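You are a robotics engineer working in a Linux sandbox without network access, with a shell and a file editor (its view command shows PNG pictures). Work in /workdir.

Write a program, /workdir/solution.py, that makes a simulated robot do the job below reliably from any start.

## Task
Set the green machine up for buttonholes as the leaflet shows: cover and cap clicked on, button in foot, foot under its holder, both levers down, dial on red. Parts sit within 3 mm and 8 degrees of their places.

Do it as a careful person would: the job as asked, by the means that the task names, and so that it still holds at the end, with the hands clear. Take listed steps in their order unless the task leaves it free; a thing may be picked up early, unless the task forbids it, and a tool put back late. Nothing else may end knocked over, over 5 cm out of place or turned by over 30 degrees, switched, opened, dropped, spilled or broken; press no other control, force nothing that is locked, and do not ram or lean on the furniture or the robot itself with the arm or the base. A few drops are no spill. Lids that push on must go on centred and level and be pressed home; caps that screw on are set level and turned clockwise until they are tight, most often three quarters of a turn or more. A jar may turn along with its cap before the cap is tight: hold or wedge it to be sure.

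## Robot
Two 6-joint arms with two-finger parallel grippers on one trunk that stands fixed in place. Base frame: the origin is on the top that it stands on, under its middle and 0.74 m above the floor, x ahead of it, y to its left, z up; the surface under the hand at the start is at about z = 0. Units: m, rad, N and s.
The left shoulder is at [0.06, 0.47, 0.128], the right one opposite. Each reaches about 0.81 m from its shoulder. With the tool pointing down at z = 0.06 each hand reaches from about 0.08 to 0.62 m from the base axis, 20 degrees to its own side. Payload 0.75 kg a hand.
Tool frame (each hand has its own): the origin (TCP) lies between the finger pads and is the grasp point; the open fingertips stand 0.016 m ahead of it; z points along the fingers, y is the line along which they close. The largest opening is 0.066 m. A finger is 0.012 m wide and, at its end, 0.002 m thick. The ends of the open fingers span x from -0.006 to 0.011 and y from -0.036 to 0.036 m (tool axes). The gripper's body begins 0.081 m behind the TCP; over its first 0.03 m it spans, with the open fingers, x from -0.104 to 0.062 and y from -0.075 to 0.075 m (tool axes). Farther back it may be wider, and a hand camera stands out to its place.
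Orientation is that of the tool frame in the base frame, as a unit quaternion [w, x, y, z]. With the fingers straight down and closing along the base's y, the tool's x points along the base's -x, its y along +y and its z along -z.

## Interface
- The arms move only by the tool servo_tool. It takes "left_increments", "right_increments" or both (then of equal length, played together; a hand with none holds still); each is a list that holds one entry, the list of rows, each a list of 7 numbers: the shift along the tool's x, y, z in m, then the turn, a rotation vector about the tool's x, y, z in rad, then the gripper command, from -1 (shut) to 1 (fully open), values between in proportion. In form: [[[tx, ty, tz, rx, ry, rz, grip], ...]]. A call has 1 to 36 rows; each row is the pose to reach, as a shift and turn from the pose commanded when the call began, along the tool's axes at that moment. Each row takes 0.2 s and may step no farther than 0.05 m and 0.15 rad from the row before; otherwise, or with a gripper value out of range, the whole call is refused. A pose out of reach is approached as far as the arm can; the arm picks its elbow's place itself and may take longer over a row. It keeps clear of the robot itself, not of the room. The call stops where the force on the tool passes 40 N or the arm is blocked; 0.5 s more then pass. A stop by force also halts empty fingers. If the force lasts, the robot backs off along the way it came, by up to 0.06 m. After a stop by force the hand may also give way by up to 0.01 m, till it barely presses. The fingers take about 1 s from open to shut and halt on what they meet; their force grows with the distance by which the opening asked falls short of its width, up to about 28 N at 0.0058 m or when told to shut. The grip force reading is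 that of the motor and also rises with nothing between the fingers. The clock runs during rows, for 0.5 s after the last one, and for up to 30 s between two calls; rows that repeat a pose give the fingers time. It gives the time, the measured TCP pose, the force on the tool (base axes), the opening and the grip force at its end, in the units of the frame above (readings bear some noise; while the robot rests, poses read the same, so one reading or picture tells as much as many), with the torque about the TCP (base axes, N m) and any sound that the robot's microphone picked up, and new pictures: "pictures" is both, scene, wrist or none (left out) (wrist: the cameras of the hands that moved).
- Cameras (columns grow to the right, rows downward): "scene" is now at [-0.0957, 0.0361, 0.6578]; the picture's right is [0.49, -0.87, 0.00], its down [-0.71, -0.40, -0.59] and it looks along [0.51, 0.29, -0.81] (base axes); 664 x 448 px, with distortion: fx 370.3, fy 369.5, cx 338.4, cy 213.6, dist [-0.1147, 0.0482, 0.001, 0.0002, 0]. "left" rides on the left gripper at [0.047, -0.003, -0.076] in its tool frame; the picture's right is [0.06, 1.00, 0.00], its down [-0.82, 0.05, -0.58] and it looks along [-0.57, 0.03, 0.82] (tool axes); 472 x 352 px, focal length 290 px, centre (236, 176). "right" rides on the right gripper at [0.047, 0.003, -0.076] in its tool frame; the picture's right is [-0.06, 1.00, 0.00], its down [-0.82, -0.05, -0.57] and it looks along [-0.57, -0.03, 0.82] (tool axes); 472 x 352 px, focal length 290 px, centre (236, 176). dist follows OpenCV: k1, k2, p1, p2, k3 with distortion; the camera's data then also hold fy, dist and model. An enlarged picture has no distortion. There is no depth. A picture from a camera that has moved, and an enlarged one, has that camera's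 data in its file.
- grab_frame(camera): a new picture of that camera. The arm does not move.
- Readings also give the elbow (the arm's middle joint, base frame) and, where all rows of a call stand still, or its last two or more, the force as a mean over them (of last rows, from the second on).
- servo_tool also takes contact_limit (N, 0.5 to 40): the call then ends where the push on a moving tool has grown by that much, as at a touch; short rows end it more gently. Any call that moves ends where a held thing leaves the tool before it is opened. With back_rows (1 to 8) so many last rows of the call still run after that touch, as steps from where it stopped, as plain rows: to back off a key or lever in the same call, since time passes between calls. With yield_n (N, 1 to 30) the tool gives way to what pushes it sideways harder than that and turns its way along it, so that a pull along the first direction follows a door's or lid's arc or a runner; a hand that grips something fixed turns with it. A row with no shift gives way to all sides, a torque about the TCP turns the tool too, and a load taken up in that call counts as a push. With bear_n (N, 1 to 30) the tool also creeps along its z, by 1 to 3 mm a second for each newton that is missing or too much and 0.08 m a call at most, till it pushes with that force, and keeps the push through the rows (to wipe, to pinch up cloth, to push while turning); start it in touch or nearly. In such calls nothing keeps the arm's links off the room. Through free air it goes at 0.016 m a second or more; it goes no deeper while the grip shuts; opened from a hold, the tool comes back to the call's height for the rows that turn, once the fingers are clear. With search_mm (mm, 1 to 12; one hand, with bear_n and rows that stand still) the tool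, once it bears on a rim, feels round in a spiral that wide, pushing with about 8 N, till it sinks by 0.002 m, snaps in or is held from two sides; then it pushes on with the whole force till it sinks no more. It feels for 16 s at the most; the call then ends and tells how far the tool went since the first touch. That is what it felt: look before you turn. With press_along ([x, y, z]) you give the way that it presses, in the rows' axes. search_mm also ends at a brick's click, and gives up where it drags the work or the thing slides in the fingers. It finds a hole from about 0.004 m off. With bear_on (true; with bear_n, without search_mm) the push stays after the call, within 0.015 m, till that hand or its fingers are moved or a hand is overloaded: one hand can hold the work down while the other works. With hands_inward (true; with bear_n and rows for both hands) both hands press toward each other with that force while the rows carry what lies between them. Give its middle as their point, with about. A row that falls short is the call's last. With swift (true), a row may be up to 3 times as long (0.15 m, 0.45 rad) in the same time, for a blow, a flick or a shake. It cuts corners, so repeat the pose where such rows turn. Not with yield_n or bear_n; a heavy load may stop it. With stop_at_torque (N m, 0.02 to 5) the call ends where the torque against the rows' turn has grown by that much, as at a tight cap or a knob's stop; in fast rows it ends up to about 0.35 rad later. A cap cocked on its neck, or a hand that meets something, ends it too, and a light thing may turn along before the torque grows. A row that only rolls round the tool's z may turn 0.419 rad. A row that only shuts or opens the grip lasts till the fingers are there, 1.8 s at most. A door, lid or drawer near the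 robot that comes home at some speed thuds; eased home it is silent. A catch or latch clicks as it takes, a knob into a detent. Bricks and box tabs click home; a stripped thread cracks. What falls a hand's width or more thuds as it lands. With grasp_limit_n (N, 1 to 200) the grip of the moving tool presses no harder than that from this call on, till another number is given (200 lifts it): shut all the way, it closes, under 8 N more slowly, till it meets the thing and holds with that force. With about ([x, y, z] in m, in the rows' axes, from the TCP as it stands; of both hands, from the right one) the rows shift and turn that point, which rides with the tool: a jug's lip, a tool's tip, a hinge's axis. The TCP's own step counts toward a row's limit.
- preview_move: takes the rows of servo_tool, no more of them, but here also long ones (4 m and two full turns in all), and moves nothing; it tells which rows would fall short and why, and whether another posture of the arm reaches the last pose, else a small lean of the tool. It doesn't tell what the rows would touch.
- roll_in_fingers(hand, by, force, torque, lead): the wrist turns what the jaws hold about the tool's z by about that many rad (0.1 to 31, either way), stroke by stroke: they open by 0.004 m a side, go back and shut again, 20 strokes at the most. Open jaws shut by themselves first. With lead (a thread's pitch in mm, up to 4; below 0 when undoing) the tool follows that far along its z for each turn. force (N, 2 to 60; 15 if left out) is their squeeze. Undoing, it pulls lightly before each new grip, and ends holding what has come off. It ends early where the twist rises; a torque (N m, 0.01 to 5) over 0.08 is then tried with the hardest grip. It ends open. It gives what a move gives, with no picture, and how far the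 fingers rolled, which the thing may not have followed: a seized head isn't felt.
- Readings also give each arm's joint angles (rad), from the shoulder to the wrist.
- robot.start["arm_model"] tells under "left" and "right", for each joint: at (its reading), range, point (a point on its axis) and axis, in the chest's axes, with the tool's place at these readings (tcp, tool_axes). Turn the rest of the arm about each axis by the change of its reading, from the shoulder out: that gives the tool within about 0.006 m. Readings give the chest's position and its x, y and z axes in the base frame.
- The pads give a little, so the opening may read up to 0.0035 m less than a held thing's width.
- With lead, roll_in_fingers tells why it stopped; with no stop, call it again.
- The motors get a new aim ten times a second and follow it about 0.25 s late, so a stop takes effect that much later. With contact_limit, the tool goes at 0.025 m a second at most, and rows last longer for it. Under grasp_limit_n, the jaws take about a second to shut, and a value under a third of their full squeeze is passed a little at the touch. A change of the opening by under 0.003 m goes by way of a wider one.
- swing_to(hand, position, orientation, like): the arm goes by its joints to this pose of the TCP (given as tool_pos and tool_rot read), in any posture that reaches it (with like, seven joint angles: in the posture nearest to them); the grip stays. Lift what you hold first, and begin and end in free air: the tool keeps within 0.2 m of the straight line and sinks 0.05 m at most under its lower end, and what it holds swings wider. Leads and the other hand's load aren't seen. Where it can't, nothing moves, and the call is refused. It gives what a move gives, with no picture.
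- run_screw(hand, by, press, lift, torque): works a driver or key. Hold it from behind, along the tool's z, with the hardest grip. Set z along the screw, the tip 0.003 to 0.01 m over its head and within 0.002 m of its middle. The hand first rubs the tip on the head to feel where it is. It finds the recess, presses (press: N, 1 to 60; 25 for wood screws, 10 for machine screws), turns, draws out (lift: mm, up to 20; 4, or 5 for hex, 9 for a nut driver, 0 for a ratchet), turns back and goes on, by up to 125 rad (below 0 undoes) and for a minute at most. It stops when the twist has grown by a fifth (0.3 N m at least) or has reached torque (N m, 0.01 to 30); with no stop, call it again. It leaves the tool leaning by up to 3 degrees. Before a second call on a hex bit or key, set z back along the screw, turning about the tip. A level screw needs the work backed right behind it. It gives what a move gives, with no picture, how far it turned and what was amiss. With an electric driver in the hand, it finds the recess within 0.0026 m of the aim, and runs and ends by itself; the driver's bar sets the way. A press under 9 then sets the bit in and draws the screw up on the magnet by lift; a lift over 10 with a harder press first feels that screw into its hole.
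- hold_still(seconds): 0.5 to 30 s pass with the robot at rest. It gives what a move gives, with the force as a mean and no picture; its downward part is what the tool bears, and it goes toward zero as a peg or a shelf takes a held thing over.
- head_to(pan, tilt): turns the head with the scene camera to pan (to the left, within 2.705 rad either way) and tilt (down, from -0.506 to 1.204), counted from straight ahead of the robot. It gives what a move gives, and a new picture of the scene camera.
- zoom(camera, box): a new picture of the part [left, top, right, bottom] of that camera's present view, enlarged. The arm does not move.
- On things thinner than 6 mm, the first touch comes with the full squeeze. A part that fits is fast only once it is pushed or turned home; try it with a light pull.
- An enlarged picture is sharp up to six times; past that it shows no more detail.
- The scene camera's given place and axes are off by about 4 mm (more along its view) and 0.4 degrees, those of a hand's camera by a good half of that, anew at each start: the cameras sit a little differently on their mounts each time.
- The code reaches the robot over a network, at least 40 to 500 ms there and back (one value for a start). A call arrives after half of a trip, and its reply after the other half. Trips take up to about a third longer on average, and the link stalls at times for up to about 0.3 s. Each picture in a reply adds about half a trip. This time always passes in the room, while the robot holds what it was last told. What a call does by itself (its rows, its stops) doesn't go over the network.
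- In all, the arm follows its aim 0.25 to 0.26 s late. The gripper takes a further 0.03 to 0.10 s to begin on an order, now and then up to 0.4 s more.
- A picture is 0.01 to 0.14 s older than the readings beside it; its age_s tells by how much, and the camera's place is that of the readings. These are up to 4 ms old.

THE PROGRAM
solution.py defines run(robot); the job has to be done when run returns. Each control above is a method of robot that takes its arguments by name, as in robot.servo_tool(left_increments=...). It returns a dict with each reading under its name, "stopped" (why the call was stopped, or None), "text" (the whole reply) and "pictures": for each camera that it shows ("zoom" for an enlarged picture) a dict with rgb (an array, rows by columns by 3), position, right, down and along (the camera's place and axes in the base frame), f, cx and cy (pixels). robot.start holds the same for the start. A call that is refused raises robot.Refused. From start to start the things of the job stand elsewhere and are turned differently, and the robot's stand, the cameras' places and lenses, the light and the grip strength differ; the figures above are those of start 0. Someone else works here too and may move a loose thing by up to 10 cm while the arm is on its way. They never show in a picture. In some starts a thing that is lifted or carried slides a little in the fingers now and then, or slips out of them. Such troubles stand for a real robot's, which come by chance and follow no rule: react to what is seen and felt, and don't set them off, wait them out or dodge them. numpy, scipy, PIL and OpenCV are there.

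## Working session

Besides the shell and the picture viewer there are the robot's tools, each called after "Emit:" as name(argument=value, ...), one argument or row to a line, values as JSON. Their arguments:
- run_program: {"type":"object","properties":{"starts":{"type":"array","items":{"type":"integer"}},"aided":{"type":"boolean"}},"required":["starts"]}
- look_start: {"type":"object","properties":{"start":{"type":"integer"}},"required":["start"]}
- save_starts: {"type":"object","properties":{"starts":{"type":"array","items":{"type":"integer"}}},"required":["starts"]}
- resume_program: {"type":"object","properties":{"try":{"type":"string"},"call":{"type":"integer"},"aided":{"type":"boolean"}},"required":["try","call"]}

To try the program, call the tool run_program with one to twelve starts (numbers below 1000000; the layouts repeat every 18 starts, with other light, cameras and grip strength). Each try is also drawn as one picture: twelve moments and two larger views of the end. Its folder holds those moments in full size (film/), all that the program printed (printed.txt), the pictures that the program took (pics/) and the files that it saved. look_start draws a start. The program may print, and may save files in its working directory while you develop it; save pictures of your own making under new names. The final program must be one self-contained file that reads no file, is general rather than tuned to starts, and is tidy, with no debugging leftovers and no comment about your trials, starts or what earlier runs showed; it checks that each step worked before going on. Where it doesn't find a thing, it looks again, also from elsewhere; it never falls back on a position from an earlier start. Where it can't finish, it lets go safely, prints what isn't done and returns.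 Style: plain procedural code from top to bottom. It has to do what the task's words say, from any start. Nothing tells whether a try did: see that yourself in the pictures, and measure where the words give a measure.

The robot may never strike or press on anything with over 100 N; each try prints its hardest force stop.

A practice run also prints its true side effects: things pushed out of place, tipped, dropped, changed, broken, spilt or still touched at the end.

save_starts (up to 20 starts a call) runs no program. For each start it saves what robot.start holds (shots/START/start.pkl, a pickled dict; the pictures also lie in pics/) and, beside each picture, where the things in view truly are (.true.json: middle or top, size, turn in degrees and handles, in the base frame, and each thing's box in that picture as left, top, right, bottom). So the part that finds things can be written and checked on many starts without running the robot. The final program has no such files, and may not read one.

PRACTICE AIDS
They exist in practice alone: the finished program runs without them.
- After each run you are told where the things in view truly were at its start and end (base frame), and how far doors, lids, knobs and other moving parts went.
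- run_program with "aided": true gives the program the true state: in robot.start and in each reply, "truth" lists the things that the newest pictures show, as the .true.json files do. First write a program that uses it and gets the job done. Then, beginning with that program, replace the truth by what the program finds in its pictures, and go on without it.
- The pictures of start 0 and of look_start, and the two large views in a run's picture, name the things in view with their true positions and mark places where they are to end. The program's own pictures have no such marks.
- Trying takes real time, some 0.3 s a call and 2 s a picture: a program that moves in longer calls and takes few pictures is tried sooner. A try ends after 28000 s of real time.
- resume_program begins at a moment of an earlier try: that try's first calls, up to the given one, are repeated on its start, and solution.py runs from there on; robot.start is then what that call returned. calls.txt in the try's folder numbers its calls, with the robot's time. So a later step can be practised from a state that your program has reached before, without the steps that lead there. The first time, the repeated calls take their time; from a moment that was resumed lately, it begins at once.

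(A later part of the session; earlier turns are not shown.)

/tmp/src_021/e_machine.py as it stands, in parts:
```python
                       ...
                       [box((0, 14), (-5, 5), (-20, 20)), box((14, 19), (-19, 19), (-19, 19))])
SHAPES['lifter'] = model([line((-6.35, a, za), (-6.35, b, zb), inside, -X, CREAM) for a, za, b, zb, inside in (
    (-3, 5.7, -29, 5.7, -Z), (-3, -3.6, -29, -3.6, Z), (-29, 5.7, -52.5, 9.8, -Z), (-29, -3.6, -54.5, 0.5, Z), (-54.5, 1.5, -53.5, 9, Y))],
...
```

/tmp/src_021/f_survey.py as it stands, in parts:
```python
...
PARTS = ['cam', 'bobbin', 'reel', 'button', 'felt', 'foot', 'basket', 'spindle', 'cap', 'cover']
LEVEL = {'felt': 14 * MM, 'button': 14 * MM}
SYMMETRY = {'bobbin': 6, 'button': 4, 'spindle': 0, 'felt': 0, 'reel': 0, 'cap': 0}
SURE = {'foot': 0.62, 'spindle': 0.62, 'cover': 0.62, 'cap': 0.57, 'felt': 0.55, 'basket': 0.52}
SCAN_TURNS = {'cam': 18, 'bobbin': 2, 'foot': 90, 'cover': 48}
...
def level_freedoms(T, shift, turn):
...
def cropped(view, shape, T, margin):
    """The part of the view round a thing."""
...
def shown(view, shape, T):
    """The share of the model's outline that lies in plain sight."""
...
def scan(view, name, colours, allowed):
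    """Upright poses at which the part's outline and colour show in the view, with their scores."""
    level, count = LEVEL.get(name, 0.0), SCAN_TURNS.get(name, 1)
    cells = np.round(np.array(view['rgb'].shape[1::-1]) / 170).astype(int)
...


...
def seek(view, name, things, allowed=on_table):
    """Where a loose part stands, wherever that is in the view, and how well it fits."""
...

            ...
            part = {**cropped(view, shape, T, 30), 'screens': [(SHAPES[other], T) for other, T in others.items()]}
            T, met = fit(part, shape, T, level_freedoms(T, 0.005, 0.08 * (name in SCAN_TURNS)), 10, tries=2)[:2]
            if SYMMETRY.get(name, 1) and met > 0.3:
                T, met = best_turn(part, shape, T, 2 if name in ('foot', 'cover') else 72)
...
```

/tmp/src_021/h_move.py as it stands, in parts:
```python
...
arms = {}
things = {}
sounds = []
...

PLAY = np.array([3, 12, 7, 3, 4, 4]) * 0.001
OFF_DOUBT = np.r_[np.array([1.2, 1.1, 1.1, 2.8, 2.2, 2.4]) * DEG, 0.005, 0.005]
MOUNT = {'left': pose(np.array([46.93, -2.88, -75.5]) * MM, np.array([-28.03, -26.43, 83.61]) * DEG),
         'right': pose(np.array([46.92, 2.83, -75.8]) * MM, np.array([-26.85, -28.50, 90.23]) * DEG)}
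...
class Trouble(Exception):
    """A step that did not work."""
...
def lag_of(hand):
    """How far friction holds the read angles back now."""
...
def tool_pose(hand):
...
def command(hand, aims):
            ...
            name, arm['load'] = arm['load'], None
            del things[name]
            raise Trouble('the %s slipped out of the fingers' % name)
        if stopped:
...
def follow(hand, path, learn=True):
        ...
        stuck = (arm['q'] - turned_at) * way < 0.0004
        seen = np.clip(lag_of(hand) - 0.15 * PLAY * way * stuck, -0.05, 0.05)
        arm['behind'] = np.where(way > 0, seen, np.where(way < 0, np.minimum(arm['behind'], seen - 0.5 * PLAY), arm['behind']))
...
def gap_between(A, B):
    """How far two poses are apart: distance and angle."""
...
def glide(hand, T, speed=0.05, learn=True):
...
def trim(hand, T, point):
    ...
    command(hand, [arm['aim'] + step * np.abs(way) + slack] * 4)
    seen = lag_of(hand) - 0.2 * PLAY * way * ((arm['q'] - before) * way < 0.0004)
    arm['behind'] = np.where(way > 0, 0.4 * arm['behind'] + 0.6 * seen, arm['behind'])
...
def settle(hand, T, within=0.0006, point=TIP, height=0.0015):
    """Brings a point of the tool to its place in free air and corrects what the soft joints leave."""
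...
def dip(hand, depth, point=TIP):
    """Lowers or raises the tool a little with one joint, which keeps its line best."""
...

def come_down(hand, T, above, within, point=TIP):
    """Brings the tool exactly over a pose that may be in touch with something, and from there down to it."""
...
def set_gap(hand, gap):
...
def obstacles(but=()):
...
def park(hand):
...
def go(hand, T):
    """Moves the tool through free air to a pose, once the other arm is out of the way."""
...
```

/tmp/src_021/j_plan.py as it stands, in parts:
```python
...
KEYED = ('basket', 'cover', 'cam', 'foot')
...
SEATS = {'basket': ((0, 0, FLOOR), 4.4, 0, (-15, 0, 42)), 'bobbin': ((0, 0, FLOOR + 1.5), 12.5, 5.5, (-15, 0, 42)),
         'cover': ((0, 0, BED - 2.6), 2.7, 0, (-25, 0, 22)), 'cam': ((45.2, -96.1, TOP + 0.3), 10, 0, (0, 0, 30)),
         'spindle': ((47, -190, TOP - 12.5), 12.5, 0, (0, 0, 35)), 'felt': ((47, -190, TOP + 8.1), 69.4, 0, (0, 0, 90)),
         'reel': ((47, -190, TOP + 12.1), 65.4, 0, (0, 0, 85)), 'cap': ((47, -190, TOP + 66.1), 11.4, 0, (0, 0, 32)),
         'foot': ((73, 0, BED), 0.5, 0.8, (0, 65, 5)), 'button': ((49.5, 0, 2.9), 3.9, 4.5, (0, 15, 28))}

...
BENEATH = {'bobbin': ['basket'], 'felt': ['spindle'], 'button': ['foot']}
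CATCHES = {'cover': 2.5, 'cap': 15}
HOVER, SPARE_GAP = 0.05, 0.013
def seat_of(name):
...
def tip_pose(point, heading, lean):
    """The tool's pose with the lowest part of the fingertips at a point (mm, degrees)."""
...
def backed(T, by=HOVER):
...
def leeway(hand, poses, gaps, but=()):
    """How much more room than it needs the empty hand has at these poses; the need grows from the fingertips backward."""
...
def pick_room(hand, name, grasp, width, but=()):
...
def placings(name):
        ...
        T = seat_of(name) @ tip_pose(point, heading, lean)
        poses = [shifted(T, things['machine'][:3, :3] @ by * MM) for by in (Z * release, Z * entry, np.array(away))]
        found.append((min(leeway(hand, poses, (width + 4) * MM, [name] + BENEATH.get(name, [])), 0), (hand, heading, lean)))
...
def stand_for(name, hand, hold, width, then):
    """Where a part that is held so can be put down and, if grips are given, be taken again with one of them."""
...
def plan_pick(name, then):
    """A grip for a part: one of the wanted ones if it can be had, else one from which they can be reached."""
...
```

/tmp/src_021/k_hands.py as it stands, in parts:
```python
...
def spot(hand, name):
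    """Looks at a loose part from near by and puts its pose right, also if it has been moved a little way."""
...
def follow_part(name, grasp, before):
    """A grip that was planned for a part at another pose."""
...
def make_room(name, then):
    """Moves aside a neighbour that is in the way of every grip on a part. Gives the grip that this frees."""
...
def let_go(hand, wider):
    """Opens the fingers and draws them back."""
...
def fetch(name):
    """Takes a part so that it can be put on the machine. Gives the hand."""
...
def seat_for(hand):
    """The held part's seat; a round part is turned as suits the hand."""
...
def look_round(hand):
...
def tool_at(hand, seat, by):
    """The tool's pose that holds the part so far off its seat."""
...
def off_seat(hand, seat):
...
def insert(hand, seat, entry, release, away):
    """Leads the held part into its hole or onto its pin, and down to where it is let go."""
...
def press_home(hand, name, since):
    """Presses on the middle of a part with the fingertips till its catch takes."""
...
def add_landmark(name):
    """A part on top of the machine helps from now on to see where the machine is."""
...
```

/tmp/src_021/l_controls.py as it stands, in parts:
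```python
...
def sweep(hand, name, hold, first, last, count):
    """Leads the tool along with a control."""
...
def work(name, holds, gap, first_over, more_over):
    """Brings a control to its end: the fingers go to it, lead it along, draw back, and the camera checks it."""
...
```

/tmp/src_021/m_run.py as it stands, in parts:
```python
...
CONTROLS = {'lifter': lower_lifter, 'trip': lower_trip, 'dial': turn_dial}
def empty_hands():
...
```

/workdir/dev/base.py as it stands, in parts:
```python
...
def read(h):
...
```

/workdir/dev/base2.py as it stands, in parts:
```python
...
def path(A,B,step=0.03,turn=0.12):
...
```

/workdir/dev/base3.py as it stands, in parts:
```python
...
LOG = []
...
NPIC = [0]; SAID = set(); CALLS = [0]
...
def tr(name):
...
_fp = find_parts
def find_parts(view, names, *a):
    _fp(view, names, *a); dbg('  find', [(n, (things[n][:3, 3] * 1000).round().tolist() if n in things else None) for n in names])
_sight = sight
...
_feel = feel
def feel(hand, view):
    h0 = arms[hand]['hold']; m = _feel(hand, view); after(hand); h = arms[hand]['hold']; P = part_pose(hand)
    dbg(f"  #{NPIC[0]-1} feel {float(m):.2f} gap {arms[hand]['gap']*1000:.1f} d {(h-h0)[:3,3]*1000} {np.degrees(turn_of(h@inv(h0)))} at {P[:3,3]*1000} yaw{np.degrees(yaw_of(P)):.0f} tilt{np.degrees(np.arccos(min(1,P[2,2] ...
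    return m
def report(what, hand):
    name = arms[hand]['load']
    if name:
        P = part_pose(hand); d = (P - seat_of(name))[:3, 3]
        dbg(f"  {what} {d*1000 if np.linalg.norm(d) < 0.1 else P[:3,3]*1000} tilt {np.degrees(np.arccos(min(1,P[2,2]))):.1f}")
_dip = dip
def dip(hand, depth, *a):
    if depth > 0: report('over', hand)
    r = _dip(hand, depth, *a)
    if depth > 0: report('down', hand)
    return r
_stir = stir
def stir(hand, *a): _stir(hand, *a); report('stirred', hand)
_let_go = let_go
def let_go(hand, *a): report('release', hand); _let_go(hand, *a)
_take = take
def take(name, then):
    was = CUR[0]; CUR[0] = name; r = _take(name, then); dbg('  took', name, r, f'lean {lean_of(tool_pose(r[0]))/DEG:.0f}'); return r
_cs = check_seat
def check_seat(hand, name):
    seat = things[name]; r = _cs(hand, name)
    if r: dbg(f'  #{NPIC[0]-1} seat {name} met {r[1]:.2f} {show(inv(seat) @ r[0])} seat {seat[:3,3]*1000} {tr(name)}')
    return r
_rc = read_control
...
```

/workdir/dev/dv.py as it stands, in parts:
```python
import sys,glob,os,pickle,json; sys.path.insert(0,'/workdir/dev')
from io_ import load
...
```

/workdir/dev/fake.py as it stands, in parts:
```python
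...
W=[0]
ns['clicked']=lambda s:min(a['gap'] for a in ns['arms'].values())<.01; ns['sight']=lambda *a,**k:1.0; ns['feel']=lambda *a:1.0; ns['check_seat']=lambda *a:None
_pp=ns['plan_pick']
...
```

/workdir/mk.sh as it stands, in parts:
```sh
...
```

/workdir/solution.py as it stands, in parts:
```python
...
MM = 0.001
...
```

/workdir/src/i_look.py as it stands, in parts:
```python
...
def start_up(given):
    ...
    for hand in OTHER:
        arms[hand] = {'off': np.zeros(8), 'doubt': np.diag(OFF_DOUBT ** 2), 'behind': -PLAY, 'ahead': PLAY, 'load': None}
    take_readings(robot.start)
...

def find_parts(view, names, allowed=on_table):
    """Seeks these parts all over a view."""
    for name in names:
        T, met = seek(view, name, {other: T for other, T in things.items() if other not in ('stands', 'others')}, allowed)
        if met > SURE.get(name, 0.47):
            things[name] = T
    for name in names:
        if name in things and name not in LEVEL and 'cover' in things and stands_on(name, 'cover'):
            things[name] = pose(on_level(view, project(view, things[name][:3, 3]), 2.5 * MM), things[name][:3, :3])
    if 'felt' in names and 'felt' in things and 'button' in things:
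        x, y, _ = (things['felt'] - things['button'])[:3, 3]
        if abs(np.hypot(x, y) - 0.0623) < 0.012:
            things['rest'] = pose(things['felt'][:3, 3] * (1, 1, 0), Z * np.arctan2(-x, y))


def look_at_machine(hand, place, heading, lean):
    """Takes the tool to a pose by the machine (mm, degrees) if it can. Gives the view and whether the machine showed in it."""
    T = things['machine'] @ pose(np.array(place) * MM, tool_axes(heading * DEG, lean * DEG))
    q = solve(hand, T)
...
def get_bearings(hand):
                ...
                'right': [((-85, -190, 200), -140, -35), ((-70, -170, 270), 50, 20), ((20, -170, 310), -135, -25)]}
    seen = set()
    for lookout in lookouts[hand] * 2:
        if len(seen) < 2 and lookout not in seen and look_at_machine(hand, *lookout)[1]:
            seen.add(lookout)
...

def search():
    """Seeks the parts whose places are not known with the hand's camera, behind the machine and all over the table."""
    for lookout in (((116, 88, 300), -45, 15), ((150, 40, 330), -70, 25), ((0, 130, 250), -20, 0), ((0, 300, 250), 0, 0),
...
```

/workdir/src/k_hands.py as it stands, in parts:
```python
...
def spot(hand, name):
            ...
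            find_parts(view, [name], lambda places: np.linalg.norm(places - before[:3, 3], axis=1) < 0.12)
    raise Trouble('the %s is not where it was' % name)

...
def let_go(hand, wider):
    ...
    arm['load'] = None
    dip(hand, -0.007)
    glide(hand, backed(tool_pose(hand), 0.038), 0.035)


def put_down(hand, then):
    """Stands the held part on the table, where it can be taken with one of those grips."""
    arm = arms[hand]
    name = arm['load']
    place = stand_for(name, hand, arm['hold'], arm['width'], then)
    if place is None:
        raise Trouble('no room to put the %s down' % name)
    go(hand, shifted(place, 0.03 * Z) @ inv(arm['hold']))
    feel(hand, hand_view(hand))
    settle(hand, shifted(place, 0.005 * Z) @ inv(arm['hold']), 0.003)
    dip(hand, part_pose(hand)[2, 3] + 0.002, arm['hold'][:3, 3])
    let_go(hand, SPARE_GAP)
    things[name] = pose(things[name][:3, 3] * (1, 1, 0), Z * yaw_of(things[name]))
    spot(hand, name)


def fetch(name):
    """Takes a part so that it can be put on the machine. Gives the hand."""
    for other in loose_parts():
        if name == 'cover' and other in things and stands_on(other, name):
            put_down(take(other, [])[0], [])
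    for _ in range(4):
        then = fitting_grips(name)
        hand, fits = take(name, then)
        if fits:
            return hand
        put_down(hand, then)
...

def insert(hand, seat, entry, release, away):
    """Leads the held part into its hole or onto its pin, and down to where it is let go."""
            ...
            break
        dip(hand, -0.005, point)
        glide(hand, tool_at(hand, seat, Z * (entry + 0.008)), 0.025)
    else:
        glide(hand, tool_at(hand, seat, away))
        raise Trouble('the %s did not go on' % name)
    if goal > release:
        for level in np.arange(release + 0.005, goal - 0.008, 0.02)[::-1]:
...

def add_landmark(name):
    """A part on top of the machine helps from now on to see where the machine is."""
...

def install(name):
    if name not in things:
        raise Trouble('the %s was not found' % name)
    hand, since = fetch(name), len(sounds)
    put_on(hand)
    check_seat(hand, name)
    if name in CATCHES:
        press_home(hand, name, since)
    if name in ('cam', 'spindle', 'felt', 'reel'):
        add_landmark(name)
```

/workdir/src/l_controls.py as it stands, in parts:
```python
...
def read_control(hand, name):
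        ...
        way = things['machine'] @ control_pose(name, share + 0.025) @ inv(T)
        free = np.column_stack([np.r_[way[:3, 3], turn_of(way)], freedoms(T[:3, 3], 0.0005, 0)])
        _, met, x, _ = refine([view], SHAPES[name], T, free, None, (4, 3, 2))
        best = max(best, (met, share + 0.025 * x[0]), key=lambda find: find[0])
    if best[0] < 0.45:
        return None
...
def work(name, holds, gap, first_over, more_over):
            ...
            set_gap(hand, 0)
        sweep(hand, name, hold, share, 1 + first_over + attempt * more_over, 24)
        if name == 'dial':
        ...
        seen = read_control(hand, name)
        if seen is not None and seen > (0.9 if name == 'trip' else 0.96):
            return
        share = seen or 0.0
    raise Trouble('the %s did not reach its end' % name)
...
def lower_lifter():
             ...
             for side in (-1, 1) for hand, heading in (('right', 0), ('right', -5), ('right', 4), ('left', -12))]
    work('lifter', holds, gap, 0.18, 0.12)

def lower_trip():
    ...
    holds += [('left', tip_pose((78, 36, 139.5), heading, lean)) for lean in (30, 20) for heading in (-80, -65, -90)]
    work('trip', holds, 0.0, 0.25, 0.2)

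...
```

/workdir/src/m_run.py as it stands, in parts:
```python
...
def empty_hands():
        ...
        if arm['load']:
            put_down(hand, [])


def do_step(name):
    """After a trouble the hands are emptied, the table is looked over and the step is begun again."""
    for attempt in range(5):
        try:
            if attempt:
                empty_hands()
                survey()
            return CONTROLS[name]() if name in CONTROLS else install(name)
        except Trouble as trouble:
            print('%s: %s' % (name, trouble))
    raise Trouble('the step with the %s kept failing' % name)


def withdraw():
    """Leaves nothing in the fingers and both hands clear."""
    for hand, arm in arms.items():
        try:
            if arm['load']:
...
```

View /workdir/pics/m.png

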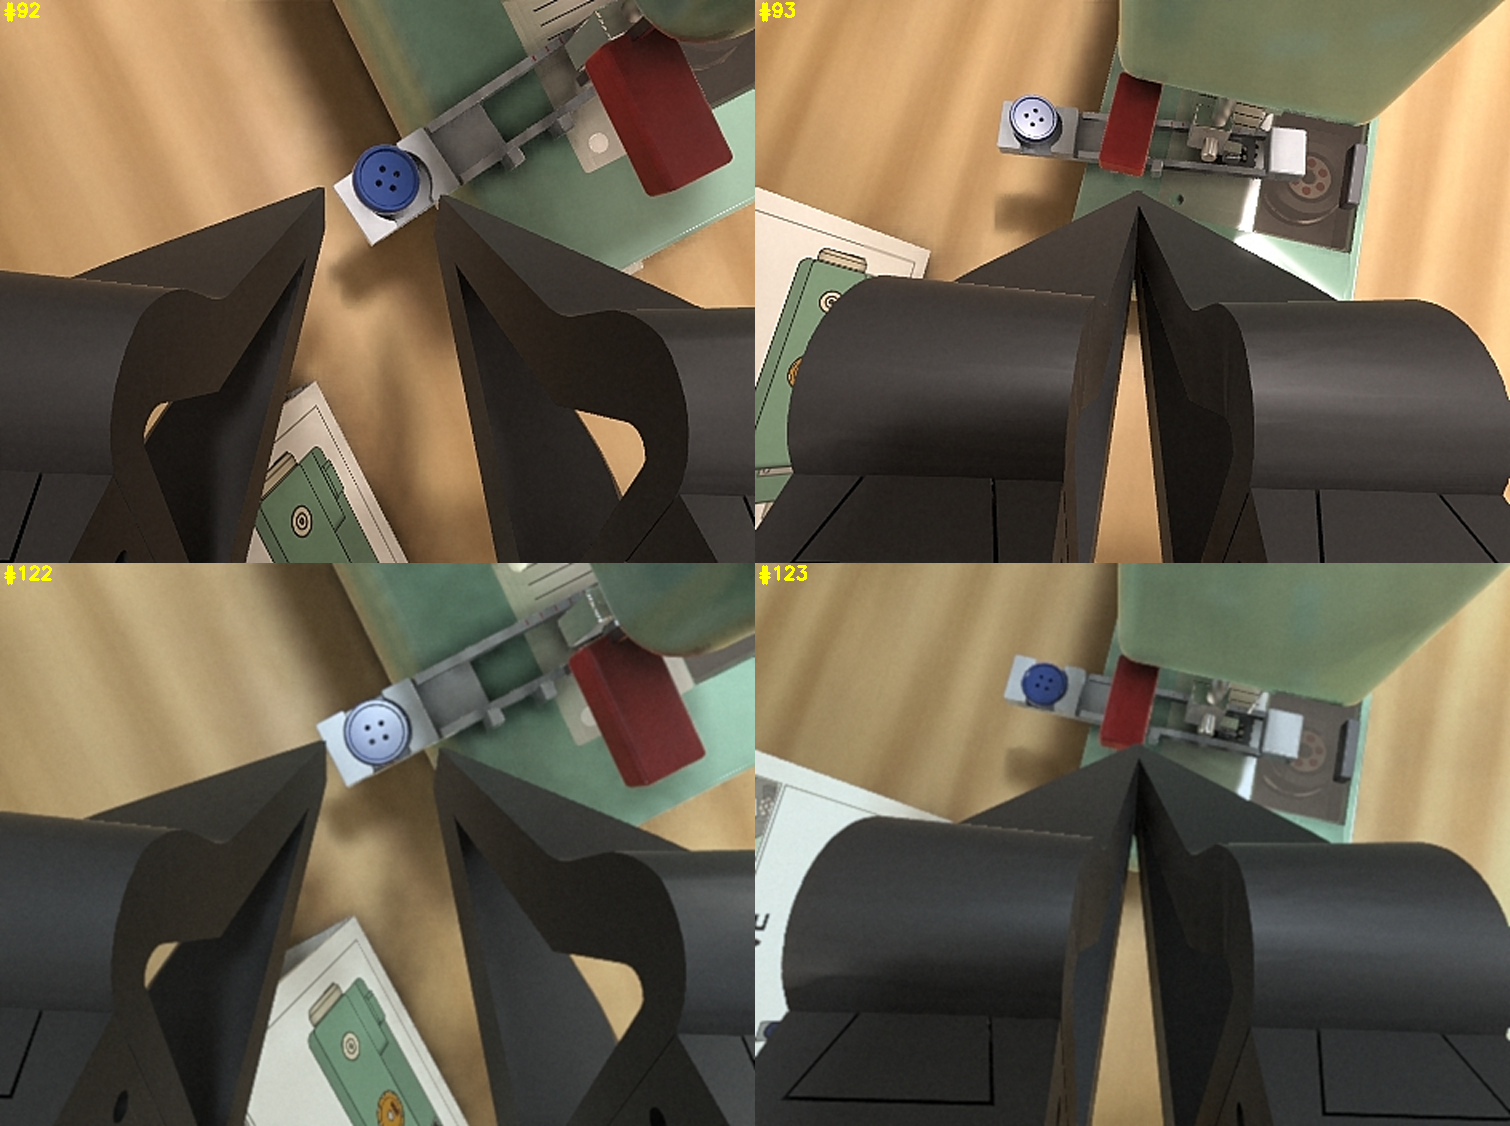

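```bash
cd /workdir/dev; cat > /tmp/e2.py <<'E'
import sys; sys.path.insert(0,'/workdir/dev')
from ed import *
sub('e_machine.py',"inside, -X, CREAM) for a, za","inside, -X) for a, za")
# ---- levels
sub('f_survey.py',"LEVEL = {'felt': 14 * MM, 'button': 14 * MM}","LEVELS = {'felt': (14 * MM, 0.0), 'button': (14 * MM, 0.0)}")
sub('f_survey.py',"level, count = LEVEL.get(name, 0.0), SCAN","level, count = LEVELS.get(name, [0.0])[0], SCAN")
sub('f_survey.py',"""            T, met = fit(part, shape, T, level_freedoms(T, 0.005, 0.08 * (name in SCAN_TURNS)), 10, tries=2)[:2]
""","""            guesses = [pose(on_level(view, project(view, T[:3, 3]), level), T[:3, :3]) for level in LEVELS.get(name, [0.0])]
            T, met = max((fit(part, shape, T, level_freedoms(T, 0.005, 0.08 * (name in SCAN_TURNS)), 10, tries=2)[:2] for T in guesses),
                         key=lambda find: find[1] + 5 * find[0][2, 3])
""")
# ---- wind-up
sub('h_move.py',"PLAY = np.array([3, 12, 7, 3, 4, 4]) * 0.001\n","PLAY = np.array([3, 12, 7, 3, 4, 4]) * 0.001\nMOST_LAG = np.array([12, 40, 28, 20, 20, 20]) * 0.001\n")
sub('h_move.py',"seen = np.clip(lag_of(hand) - 0.15 * PLAY * way * stuck, -0.05, 0.05)","seen = np.clip(lag_of(hand) - 0.15 * PLAY * way * stuck, -MOST_LAG, MOST_LAG)")
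sub('h_move.py',"seen = lag_of(hand) - 0.2 * PLAY * way * ((arm['q'] - before) * way < 0.0004)","seen = np.clip(lag_of(hand) - 0.2 * PLAY * way * ((arm['q'] - before) * way < 0.0004), -MOST_LAG, MOST_LAG)")
sub('h_move.py','''def come_down(''','''def rise(hand, height):
    """Lifts the tool straight off what it touches."""
    goal = apply(tool_pose(hand), TIP)[2] + height
    for _ in range(3):
        if (rest := goal - apply(tool_pose(hand), TIP)[2]) > 0.3 * height:
            dip(hand, -rest - 0.001)


def come_down(''')
# ---- survey
func('i_look.py','find_parts','''
def find_parts(view, names, allowed=on_table):
    """Seeks these parts all over a view."""
    for name in names:
        T, met = seek(view, name, {other: T for other, T in things.items() if other not in ('stands', 'others')}, allowed)
        if met > SURE.get(name, 0.47):
            things[name] = T
    for name in names:
        if name in things and 'cover' in things and things[name][2, 3] < MM and stands_on(name, 'cover'):
            things[name] = pose(on_level(view, project(view, things[name][:3, 3]), 2.5 * MM), things[name][:3, :3])
    on_rest = [name for name in LEVELS if name in things and abs(things[name][2, 3] - 14 * MM) < MM]
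    if set(on_rest) & set(names):
        if len(on_rest) == 2:
            x, y, _ = (things['felt'] - things['button'])[:3, 3]
            things['rest'] = pose(turn=Z * np.arctan2(-x, y))
        if 'rest' in things:
            things['rest'] = pose(things[on_rest[0]][:3, 3], things['rest'][:3, :3]) @ pose((0, 0.0623 * (on_rest[0] == 'button'), -14 * MM))
''')
func('i_look.py','survey','''
def gone(view, name):
    """Whether the view shows that a part no longer stands where it did."""
    shape, T = SHAPES[name], things[name]
    part = {**cropped(view, shape, T, 30), 'screens': obstacles(('stands', 'others'))}
    return T[2, 3] < 0.03 and shown(part, shape, T) > 0.6 and fit(part, shape, T, level_freedoms(T, 0.004, 0.03), 12, tries=2)[1] < 0.48


def survey():
    """Looks whether the loose parts stand where they did, and seeks those that do not."""
    for hand in OTHER:
        park(hand)
    view = table_view(scene_view())
    for name in loose_parts():
        if name in things and gone(view, name):
            del things[name]
    find_parts(view, [name for name in loose_parts() if name not in things])
    search()
''')
sub('i_look.py',"""    seen = set()
    for lookout in lookouts""","""    seen = set()
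    arms[hand]['doubt'] = np.diag(OFF_DOUBT ** 2)
    for lookout in lookouts""")
sub('i_look.py',"{'off': np.zeros(8), 'doubt': np.diag(OFF_DOUBT ** 2), 'behind'","{'off': np.zeros(8), 'behind'")
sub('j_plan.py',"3.9, 4.5, (0, 15, 28))}","3.9, 6.5, (0, 15, 28))}")
sub('j_plan.py',"poses = [shifted(T, things['machine'][:3, :3] @ by * MM) for by in (Z * release, Z * entry, np.array(away))]","poses = [shifted(T, things['machine'][:3, :3] @ by * MM) for by in (Z * release, Z * max(entry, release), np.array(away))]")
# ---- hands
sub('k_hands.py',"""    raise Trouble('the %s is not where it was' % name)""","""    del things[name]
    raise Trouble('the %s is not where it was' % name)""")
func('k_hands.py','feel','''
def feel(hand, view):
    """Finds how the part lies in the fingers, in which it may have slid."""
    arm, tool = arms[hand], tool_pose(hand)
    shape, T = SHAPES[arm['load']], tool @ arm['gripped']
    pivot = apply(tool, TIP - 0.003 * Z)
    spin = freedoms(T[:3, 3], 0, (0, 0, 0.03 if SYMMETRY.get(arm['load'], 1) else 0), T[:3, :3])
    free = np.hstack([freedoms(pivot, (0.001, 0.0005, 0.001), (0.01, 0.02, 0.005), tool[:3, :3]), spin])

    def apart(A, B):
        return np.linalg.norm(project(view, apply(A, shape['edges'][:, :3])) - project(view, apply(B, shape['edges'][:, :3])), axis=1).mean()

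    found, met = fit(view, shape, T, free, 10)[:2]
    if met < 0.6:
        turns = [(turned(T, tool[:3, 1] * a * DEG, pivot), np.zeros(free.shape[1])) for a in range(-40, 41, 5)]
        slid, better = fit(view, shape, T, free * 3, 30, turns, 6)[:2]
        better *= min(1, shown(view, shape, slid) / max(shown(view, shape, found), 0.01))
        if better > max(met + 0.1, 0.5) and apart(found, slid) > 2.5:
            found, met = slid, better
    if met > 0.4:
        arm['hold'] = inv(tool) @ found
    if met > 0.5 and apart(T, found) > 4:
        arm['gripped'] = arm['hold']
    aim_view(hand, view)
    return met
''')
func('k_hands.py','take','''
def close_on(hand, name, pick, grasp, gap):
    """Goes down to a grip and shuts the fingers. Tells whether they hold the part; if not, they draw back."""
    arm = arms[hand]
    settle(hand, backed(grasp, 0.013), 0.0015)
    glide(hand, shifted(grasp, 0.004 * Z), 0.03)
    come_down(hand, grasp, 0.004, 0.001)
    hold = inv(tool_pose(hand)) @ things[name]
    set_gap(hand, 0)
    if abs(arm['gap'] - pick['width'] + 0.001) < 0.003:
        hold = shifted(hold, -Y * apply(hold, pick['point'])[1])
        arm.update(load=name, pick=pick, width=pick['width'], hold=hold, gripped=hold)
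        rise(hand, 0.004)
        return True
    set_gap(hand, gap)
    rise(hand, 0.005)
    glide(hand, backed(grasp))
    return False


def take(name, then):
    """Takes a part and lifts it. Gives the hand, and whether it holds the part with one of the wanted grips."""
    for _ in range(6):
        pick = plan_pick(name, then) or make_room(name, then)
        hand, grasp, width, planned = pick['hand'], pick['grasp'], pick['width'], things[name]
        arms[hand]['grip'] = 2 * (width + SPARE_GAP) / WIDEST - 1
        go(hand, backed(grasp))
        spot(hand, name)
        moved_to = follow_part(name, grasp, planned)
        if np.dot(gap_between(moved_to, grasp), (1, 0.05)) > 0.02 or pick_room(hand, name, moved_to, width) < -0.003:
            continue
        glide(hand, backed(moved_to, 0.022))
        spot(hand, name)
        grasp = follow_part(name, grasp, planned)
        if np.dot(gap_between(moved_to, grasp), (1, 0.05)) < 0.008 and close_on(hand, name, pick, grasp, width + SPARE_GAP):
            glide(hand, shifted(grasp, 0.03 * Z))
            feel(hand, hand_view(hand))
            return hand, pick['fits']
    raise Trouble('the %s could not be taken' % name)
''')
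sub('k_hands.py',"""    dip(hand, -0.007)
    glide(hand, backed(tool""","""    rise(hand, 0.007)
    glide(hand, backed(tool""")
func('k_hands.py','put_down','''
def put_down(hand, then):
    """Stands the held part on the table, where it can be taken with one of those grips.
    One that has turned too far in the fingers for that is laid down as it hangs."""
    arm = arms[hand]
    name, hold = arm['load'], arm['hold']
    place = stand_for(name, hand, hold, arm['width'], then)
    if place is None:
        hold = inv(tip_pose(arm['pick']['point'] / MM, *arm['pick']['grip'][1:3]))
        place = stand_for(name, hand, hold, arm['width'], [])
    if place is None:
        raise Trouble('no room to put the %s down' % name)

    def over(height):
        T = place @ inv(hold)
        return shifted(T, Z * (height - room_for(moved_balls(T @ arm['hold'], part_balls(name)), [], -0.0).min()))

    go(hand, over(0.03))
    if hold is arm['hold'] and feel(hand, hand_view(hand)):
        hold = arm['hold']
    settle(hand, over(0.005), 0.003)
    dip(hand, apply(tool_pose(hand) - over(-0.002), TIP)[2], arm['hold'][:3, 3])
    let_go(hand, SPARE_GAP)
    things[name] = pose(things[name][:3, 3] * (1, 1, 0), Z * yaw_of(things[name]))
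    spot(hand, name)
'''.replace(", [], -0.0)",", [])"))
sub('k_hands.py',"""    else:
        glide(hand, tool_at(hand, seat, away))
        raise Trouble('the %s did not go on' % name)""","""    else:
        raise Trouble('the %s did not go on' % name)""")
sub('k_hands.py',"def insert(hand, seat, entry, release, away):","def insert(hand, seat, entry, release):")
sub('k_hands.py',"""        dip(hand, -0.005, point)
        glide(hand, tool_at(hand, seat, Z * (entry + 0.008)), 0.025)""","""        rise(hand, 0.005)
        glide(hand, tool_at(hand, seat, Z * (entry + 0.008)), 0.025)""")
func('k_hands.py','lay','''
def lay(hand, seat, release, within):
    """Brings the held part just over its place, as exactly as the camera can tell."""
    name = arms[hand]['load']
    glide(hand, tool_at(hand, seat, Z * (release + 0.003)), 0.025)
    for k in range(9):
        look_round(hand)
        seat[:3, 3] = seat_of(name)[:3, 3]
        point = arms[hand]['hold'][:3, 3]
        if k == 0:
            come_down(hand, tool_at(hand, seat, Z * release), 0.0025, 0.0005, point)
        elif np.hypot(*off_seat(hand, seat)[:2]) < within * max(1, k / 4):
            return
        else:
            settle(hand, tool_at(hand, seat, Z * release), 0.0004, point, 0.002)
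    raise Trouble('the %s did not come over its place' % name)
''')
func('k_hands.py','put_on','''
def locate(hand, name):
    """Looks where a part that was let go on the machine truly lies, and where it should; None if it does not show."""
    view, shape, seat = hand_view(hand), SHAPES[name], things[name]
    sight(hand, view, 'machine')
    if name == 'button':
        sight(hand, view, 'foot', level_freedoms(things['foot'], 0.0015, 0.03))
        seat[:3, 3] = seat_of(name)[:3, 3]
    found, met = fit(view, shape, seat, freedoms(seat[:3, 3], (0.0015, 0.0015, 0.001), (0.02, 0.02, 0.04)), 16)[:2]
    if met < 0.62:
        free = freedoms(seat[:3, 3], (0.005, 0.005, 0.003), (0.15, 0.15, 0.1))
        askew, better = fit(view, shape, seat, free, 45, spread(view, shape, seat, free, 120), 8)[:2]
        if better > max(met + 0.15, 0.58):
            found, met = askew, better
    return found if met > 0.47 else None


def seated(hand, name):
    """Whether a part sits as it should. If not, the place where it lies is noted."""
    seat = things[name]
    found = locate(hand, name)
    if found is None:
        go(hand, backed(tool_pose(hand), 0.03))
        found = locate(hand, name)
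    if found is None:
        del things[name]
        raise Trouble('the %s is not on its place' % name)
    off = inv(seat) @ found
    far, tilt = np.hypot(off[0, 3], off[1, 3]), np.arccos(min(off[2, 2], 1))
    if far < {'button': 0.0011, 'foot': 0.002}.get(name, 0.0028) and off[2, 3] < 0.004 and tilt < 6 * DEG and abs(yaw_of(off)) * (name in KEYED) < 7 * DEG:
        return True
    things[name] = found
    return False


def back_out(hand, seat, entry, away):
    """Takes the held part off the machine the way it came."""
    name = arms[hand]['load']
    glide(hand, shifted(tool_pose(hand), Z * max(entry + 0.003 - off_seat(hand, seat)[2], 0)), 0.03, False)
    glide(hand, tool_at(hand, seat, away) if name == 'foot' else shifted(tool_pose(hand), 0.015 * Z))


def put_on(hand):
    """Puts the held part on its place on the machine and looks whether it sits; if not, it is taken up again."""
    arm = arms[hand]
    name, pick = arm['load'], arm['pick']
    entry, release, away = (np.array(value) * MM for value in SEATS[name][1:])
    away, on_top = things['machine'][:3, :3] @ away, seat_of(name)[2, 3] > 0.2
    wider = SPARE_GAP if on_top else 0.005
    for _ in range(4):
        seat = seat_for(hand)
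        toward = unit(tool_at(hand, seat, 0)[:3, 2] * (1, 1, 0))
        go(hand, tool_at(hand, seat, away - toward * on_top * (0.055 if name == 'cam' else 0.04)))
        look_round(hand)
        if leeway(hand, [tool_at(hand, seat, by) for by in (Z * release, away)], arm['width'], [name] + BENEATH.get(name, [])) < -0.011:
            raise Trouble('the %s lies askew in the fingers' % name)
        try:
            if name == 'foot':
                settle(hand, tool_at(hand, seat, away * (1, 1, 0) + 0.004 * Z), 0.002)
            if name in ('foot', 'button'):
                lay(hand, seat, release, 0.001 if name == 'foot' else 0.0006)
            else:
                insert(hand, seat, entry, release)
        except Trouble:
            if arm['load']:
                back_out(hand, seat, entry, away)
            raise
        grasp = tool_at(hand, seat, 0)
        let_go(hand, wider)
        things[name] = seat
        if seated(hand, name):
            return
        print('the %s does not sit right and is put on anew' % name)
        grasp = shifted(grasp, apply(things[name] - seat, pick['point']))
        if close_on(hand, name, pick, grasp, pick['width'] + wider):
            back_out(hand, seat, entry, away)
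            feel(hand, hand_view(hand))
        else:
            things[name] = seat
            if seated(hand, name):
                return
            break
    raise Trouble('the %s does not sit right' % name)
''')
s=open('/workdir/src/k_hands.py').read()
a=s.index('def check_seat('); b=s.index('def add_landmark(')
open('/workdir/src/k_hands.py','w').write(s[:a]+s[b:])
func('k_hands.py','install','''
def install(name):
    if name not in things:
        raise Trouble('the %s was not found' % name)
    hand, since = fetch(name), len(sounds)
    put_on(hand)
    if name in CATCHES:
        press_home(hand, name, since)
    if name in ('cam', 'spindle', 'felt', 'reel'):
        add_landmark(name)
''')
# ---- controls
sub('l_controls.py',"freedoms(T[:3, 3], 0.0005, 0)])","freedoms(T[:3, 3], 0.0007 if name == 'trip' else 0.0015, 0)])")
sub('l_controls.py',"    if best[0] < 0.45:","    if best[0] < 0.5:")
sub('l_controls.py',"""        sweep(hand, name, hold, share, 1 + first_over + attempt * more_over, 24)""","""        since = len(sounds)
        sweep(hand, name, hold, share, 1 + first_over + min(attempt, 2) * more_over, 24)""")
sub('l_controls.py',"""        if seen is not None and seen > (0.9 if name == 'trip' else 0.96):
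            return
""","""        if name == 'lifter' and 'click' in sounds[since:] and (seen is None or seen > 0.8):
            return
        if seen is not None and seen > (0.9 if name == 'trip' else 0.96):
            return
""")
sub('l_controls.py',"work('lifter', holds, gap, 0.18, 0.12)","work('lifter', holds, gap, 0.18, 0.05)")
sub('l_controls.py',"work('trip', holds, 0.0, 0.25, 0.2)","work('trip', holds, 0.0, 0.25, 0.12)")
func('m_run.py','do_step','''
def do_step(name):
    """After a trouble the hands are emptied and the step is begun again; after a second one they also take their bearings anew."""
    for attempt in range(5):
        try:
            empty_hands()
            if attempt == 2:
                for hand in ('right', 'left'):
                    get_bearings(hand)
            if name in CONTROLS:
                return CONTROLS[name]()
            survey()
            return install(name)
        except Trouble as trouble:
            print('%s: %s' % (name, trouble))
    raise Trouble('the step with the %s kept failing' % name)
''')
sub('m_run.py',"        search()\n","")
sub('/workdir/dev/base3.py','''_cs = check_seat
def check_seat(hand, name):
    seat = things[name]; r = _cs(hand, name)
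    if r: dbg(f'  #{NPIC[0]-1} seat {name} met {r[1]:.2f} {show(inv(seat) @ r[0])} seat {seat[:3,3]*1000} {tr(name)}')
    return r''','''_fit = fit; METS = []
def fit(*a, **k):
    r = _fit(*a, **k); METS.append(round(r[1], 2)); return r
_cs = locate
def locate(hand, name):
    seat = things[name]; METS.clear(); r = _cs(hand, name)
    dbg(f'  #{NPIC[0]-1} seat {name} mets {METS} {None if r is None else show(inv(seat) @ r)} seat {seat[:3,3]*1000} {tr(name)}')
    return r
_gone = gone
def gone(view, name):
    METS.clear(); r = _gone(view, name)
    if r: dbg('  gone', name, METS, tr(name))
    return r''')
sub('/workdir/dev/base3.py',"_fp(view, names, *a); dbg(","_fp(view, names, *a); names and dbg(")
sub('/workdir/dev/fake.py',"ns['check_seat']=lambda *a:None","ns['seated']=lambda *a:True")
E
python /tmp/e2.py; grep -n "LEVEL\b" ../src/*.py; cd ..; cat src/[a-y]_*.py > solution.py; mkdir -p /tmp/f; cd /tmp/f; time python /workdir/dev/fake.py 0
```

```text
cpu 91.53586983680725 robot s 748.3000000000001
real	1m32.309s
user	1m31.722s
sys	0m0.815s
```

```bash
cd /workdir; cat dev/t_prev.py; grep "== button" runs/021_start{5,14,16,0,15}/detail.txt
```

```text
def run(given):
  try:
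    start_up(given)
    rng = np.random.default_rng(int(abs(arms['left']['q'][0]) * 1000))
    hand = 'left'; q0 = arms[hand]['q']; out = []
    start = inv(links(hand, q0)[-1])
    while len(out) < 450:
        a = rng.uniform(-1.6, 0.4); z = rng.choice([rng.uniform(0.01, 0.06), rng.uniform(0.01, 0.16)]); grip = rng.choice([-0.2, 0.5])
        R = tool_axes(a + rng.uniform(-2.4, 2.4) + np.pi * 0, rng.uniform(-45, 30) * DEG) if rng.random() < 0.5 else tool_axes(rng.uniform(-np.pi, np.pi), rng.uniform(-45, 30) * DEG)
        Ts = [pose((0.06 + r * np.cos(a), 0.47 + r * np.sin(a), z), R) for r in np.linspace(0.24, 0.085, 32)]
        qs = [solve(hand, T, 0.02) for T in Ts]
        if qs[0] is None: continue
        n = next((i for i, q in enumerate(qs) if q is None or (i and np.abs(q - qs[i - 1]).max() > 0.4)), 32)
        qs = [q0 + (qs[0] - q0) * s for s in (0.25, 0.5, 0.75)] + qs[:n]
        rows = []; before = np.zeros(3)
        for q in qs:
            step = start @ links(hand, q)[-1]; v = turn_of(step); w = v - 2 * np.pi * unit(v)
            before = v if np.linalg.norm(v - before) < np.linalg.norm(w - before) else w
            rows.append([*step[:3, 3].tolist(), *before.tolist(), float(grip)])
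        try: text = robot.preview_move(left_increments=[rows])['text']
        except robot.Refused as e: text = 'REFUSED ' + str(e)
        out.append((np.array(qs), text, grip))
    pickle.dump(out, open('prev.pkl', 'wb'))
  except Exception: dbg(traceback.format_exc())
runs/021_start5/detail.txt:== button call 598
runs/021_start14/detail.txt:== button call 582
runs/021_start16/detail.txt:== button call 451
runs/021_start0/detail.txt:== button call 458
runs/021_start15/detail.txt:== button call 420
```

```bash
cd /workdir; cat > dev/t.py <<'E'
import os
def counter():
    k = 0
    while True:
        try: os.mkdir(f'/tmp/cnt/{k}'); return k
        except FileExistsError: k += 1
def run(given):
    global lay, seat_of
    try:
        resume(given, '021_start14', 'button')
        off = np.array([(1.5, 0, 0), (0, 1.5, 0), (-1, -1, 0), (0, -2.5, 0), (-2.5, 0, 0), (0, 0, 0)][counter()]) * MM
        print('offset', off * 1000)
        _lay, _so, first = lay, seat_of, [True]
        def lay2(*a):
            global seat_of
            if first[0]: seat_of = lambda n: shifted(_so(n), off * (n == 'button'))
            try: _lay(*a)
            finally: seat_of = _so; first[0] = False
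        lay = lay2
        CUR[0] = 'button'
        install('button')
    except Exception: print(traceback.format_exc())
    finally: pickle.dump(LOG, open('log.pkl', 'wb'))
E
rm -rf /tmp/cnt; mkdir /tmp/cnt; sh mk.sh
```

```text
(no output)
```

Emit:
resume_program(
  try="021_start14",
  call=582,
  aided=true,
)

```text
start 14: the program ran to its end; ended at 1458 s after 63 calls; force stops 2, the hardest at 40 N; side effects: gm button is still touched; picture: runs/022_start14/film.png
truly, at the start (base frame, m): black bobbin basket middle [0.229, 0.181, 0.007], turned 141.0 degrees; plastic bobbin middle [0.062, 0.262, 0.006], turned 52.0 degrees; yellow buttonhole cam middle [0.22, 0.333, 0.008], turned -65.0 degrees; long spool spindle middle [0.289, 0.226, 0.045], turned 24.0 degrees; red felt washer middle [0.414, 0.344, 0.016], turned -89.0 degrees; silk reel middle [0.251, 0.454, 0.027], turned 180.0 degrees; grey sliding foot middle [0.366, 0.161, 0.005], turned 90.0 degrees; coat button middle [0.415, 0.282, 0.017], turned -89.0 degrees; smoked well cover middle [0.121, 0.101, 0.006], turned 78.0 degrees; reel cap middle [0.033, 0.349, 0.008], turned -40.0 degrees; green pattern dial middle [0.285, -0.162, 0.156], turned to -60.0 degrees (shut -60.0, open 60.0); red trip lever middle [0.383, 0.057, 0.132], slid to 0.0 (shut 0.0, open 0.036); small parts rest middle [0.414, 0.344, 0.01], turned -89.0 degrees; spare machine foot holder middle [0.353, 0.032, 0.114], slid to 0.0 (shut 0.0, open 0.009); buttonhole leaflet middle [0.556, 0.297, 0.133], turned -89.0 degrees; cream lifter lever middle [0.326, -0.038, 0.153], turned to 0.0 degrees (shut 0.0, open 55.0)
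truly, at the end (base frame, m): yellow buttonhole cam middle [0.349, -0.065, 0.245], turned -90.0 degrees; long spool spindle middle [0.351, -0.158, 0.269], turned 120.0 degrees; red felt washer middle [0.352, -0.159, 0.248], turned 18.0 degrees; silk reel middle [0.351, -0.159, 0.277], turned 29.0 degrees; grey sliding foot middle [0.376, 0.035, 0.077], turned -89.0 degrees; coat button middle [0.423, 0.057, 0.109], turned 128.0 degrees; smoked well cover middle [0.304, 0.031, 0.075], turned -90.0 degrees; reel cap middle [0.351, -0.158, 0.312], turned -67.0 degrees; red trip lever middle [0.383, 0.057, 0.132], slid to 0.0 (shut 0.0, open 0.036); spare machine foot holder middle [0.353, 0.032, 0.105], slid to 0.009 (shut 0.0, open 0.009); cream lifter lever middle [0.326, -0.029, 0.132], turned to 54.8 degrees (shut 0.0, open 55.0); buttonhole leaflet middle [0.556, 0.297, 0.133], turned -89.0 degrees; green pattern dial middle [0.285, -0.162, 0.156], turned to -60.0 degrees (shut -60.0, open 60.0); small parts rest middle [0.414, 0.344, 0.01], turned -89.0 degrees
truly, parts that move: green pattern dial turns from -60 (shut) to 60 (open) degrees: -60 at the start, -60 to -60 on the way, -60 at the end; red trip lever slides from 0 (shut) to 36 (open) mm: 0 at the start, 0 to 0 on the way, 0 at the end; spare machine foot holder slides from 0 (shut) to 9 (open) mm: 0 at the start, 0 to 9 on the way, 9 at the end; cream lifter lever turns from 0 (shut) to 55 (open) degrees: 0 at the start, 0 to 55 on the way, 54.8 at the end
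offset [1.5 0.  0. ]
the button does not sit right and is put on anew
Traceback (most recent call last):
  File "solution.py", line 2148, in run
    install('button')
    ~~~~~~~^^^^^^^^^^
  File "solution.py", line 1848, in install
    put_on(hand)
    ~~~~~~^^^^^^
  File "solution.py", line 1783, in put_on
    raise Trouble('the %s lies askew in the fingers' % name)
<run_path>.Trouble: the button lies askew in the fingers
```

```bash
cd /workdir; cat runs/022_start14/detail.txt | cut -c1-190
```

```text
PRINT offset [1.5 0.  0. ]
    ! 1344.2 stops so far: 2, the hardest at 40 N
  #0 sight button 0.77 tool [-0.1 -0.5 -0.2] 0.1 at [411.2 287.2  14. ] 93 truth [413.1 285.8] z14 yaw1 tilt0
  #1 sight button 0.73 tool [ 0.1  0.1 -0.1] 0.0 at [410.6 287.   14. ] 92 truth [413.1 285.8] z14 yaw1 tilt0
  #2 feel 0.62 gap 18.5 d [0.7 0.1 0.8] [ 0.  -0.1 -0. ] at [408.5 289.   43.2] yaw92 tilt0.4 truth [411.1 287.8] z44 yaw2 tilt1
  took button ('left', True) lean -35
  #3 feel 0.67 gap 18.5 d [ 0.3  0.  -0.4] [-0.1  0.1  0.1] at [425.3  51.4 104.9] yaw-38 tilt0.2 truth [427.1  50.8] z106 yaw-128 tilt0
  #3 sight machine 0.71 tool [1.4 0.2 1.5] 0.4 
  #3 sight foot 0.72 tool [ 0.1 -0.1 -0.1] 0.0 at [374.6  36.4  72.4] 1 truth [375.1  37.8] z72 yaw1 tilt0
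  #4 feel 0.72 gap 18.5 d [ 0.2 -0.  -0.1] [ 0.1  0.1 -0.2] at [424.1  35.5  85. ] yaw-38 tilt0.3 truth [424.1  34.8] z84 yaw-128 tilt1
  #4 sight machine 0.69 tool [-0.2  0.1  0.3] 0.0 
  #4 sight foot 0.77 tool [ 0.   0.  -0.1] 0.0 at [374.6  36.4  72.4] 1 truth [375.1  37.8] z72 yaw1 tilt0
  over [0.4 0.1 9.3] tilt 0.1
  down [-0.1 -0.3  7.3] tilt 0.1
  #5 feel 0.69 gap 18.5 d [-0. -0.  0.] [-0. -0.  0.] at [425.3  36.8  82. ] yaw-38 tilt0.2 truth [425.1  35.8] z81 yaw-128 tilt1
  #5 sight machine 0.70 tool [-0. -0. -0.] 0.0 
  #5 sight foot 0.75 tool [-0.   0.  -0.2] 0.1 at [374.5  36.5  72.4] 1 truth [375.1  37.8] z72 yaw1 tilt0
  #6 feel 0.69 gap 18.5 d [ 0.  0. -0.] [ 0.  0. -0.] at [425.2  37.2  81.4] yaw-38 tilt0.6 truth [425.1  35.8] z81 yaw-128 tilt1
  #6 sight machine 0.70 tool [ 0. -0.  0.] 0.0 
  #6 sight foot 0.73 tool [-0.  -0.1 -0.1] 0.0 at [374.5  36.6  72.4] 1 truth [375.1  37.8] z72 yaw1 tilt0
  #7 feel 0.68 gap 18.5 d [-0. -0.  0.] [ 0. -0. -0.] at [425.2  37.5  80.8] yaw-38 tilt0.7 truth [425.1  35.8] z80 yaw-128 tilt1
  #7 sight machine 0.71 tool [-0.2 -0.1  0.1] 0.0 
  #7 sight foot 0.75 tool [ 0.1 -0.1  0.1] 0.0 at [374.4  36.7  72.4] 2 truth [375.1  37.8] z72 yaw1 tilt0
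  #8 feel 0.68 gap 18.5 d [ 0.  0. -0.] [-0.  0.  0.] at [425.2  38.2  81.2] yaw-38 tilt0.6 truth [425.1  36.8] z80 yaw-128 tilt1
  #8 sight machine 0.68 tool [-0.   0.1 -0.1] 0.0 
  #8 sight foot 0.77 tool [ 0.  -0.1  0.1] 0.0 at [374.4  36.8  72.4] 2 truth [375.1  37.8] z72 yaw2 tilt1
  release [ 1.3 -0.3  6. ] tilt 0.6
  #9 sight machine 0.82 tool [ 0.  -0.6  0.2] 0.2 
  #9 sight foot 0.75 tool [ 0.2 -0.7  1.1] 0.2 at [373.4  40.4  72.4] 8 truth [374.1  41.8] z72 yaw8 tilt0
  #9 seat button mets [0.82, 0.75, 0.61, 0.69] [ 4.1 -0.6  0. ] [ 0.1  0.1 -0. ] seat [422.4  47.1  75.3] truth [428.1  43.8] z74 yaw-129 tilt16
PRINT the button does not sit right and is put on anew
  #10 feel 0.61 gap 18.4 d [12.7  0.3  7.1] [-1.4 29.7  0.9] at [421.9  29.   92.5] yaw-41 tilt28.8 truth [423.1  30.8] z93 yaw-149 tilt6
  #11 feel 0.41 gap 18.4 d [-0.  -0.  -0.1] [-0.  -0.1  0. ] at [421.1  60.5 104.6] yaw-37 tilt0.2 truth [421.1  60.8] z99 yaw-142 tilt35
  #11 sight machine 0.00 tool [0. 0. 0.] 0.0 
  #11 sight foot 0.26 tool [0. 0. 0.] 0.0 at [373.4  40.4  72.4] 8 truth [374.1  38.8] z72 yaw1 tilt0
PRINT Traceback (most recent call last):
  File "solution.py", line 2148, in run
    install('button')
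    ~~~~~~~^^^^^^^^^^
  File "solution.py", line 1848, in install
    put_on(hand)
    ~~~~~~^^^^^^
  File "solution.py", line 1783, in put_on
    raise Trouble('the %s lies askew in the fingers' % name)
<run_path>.Trouble: the button lies askew in the fingers
```

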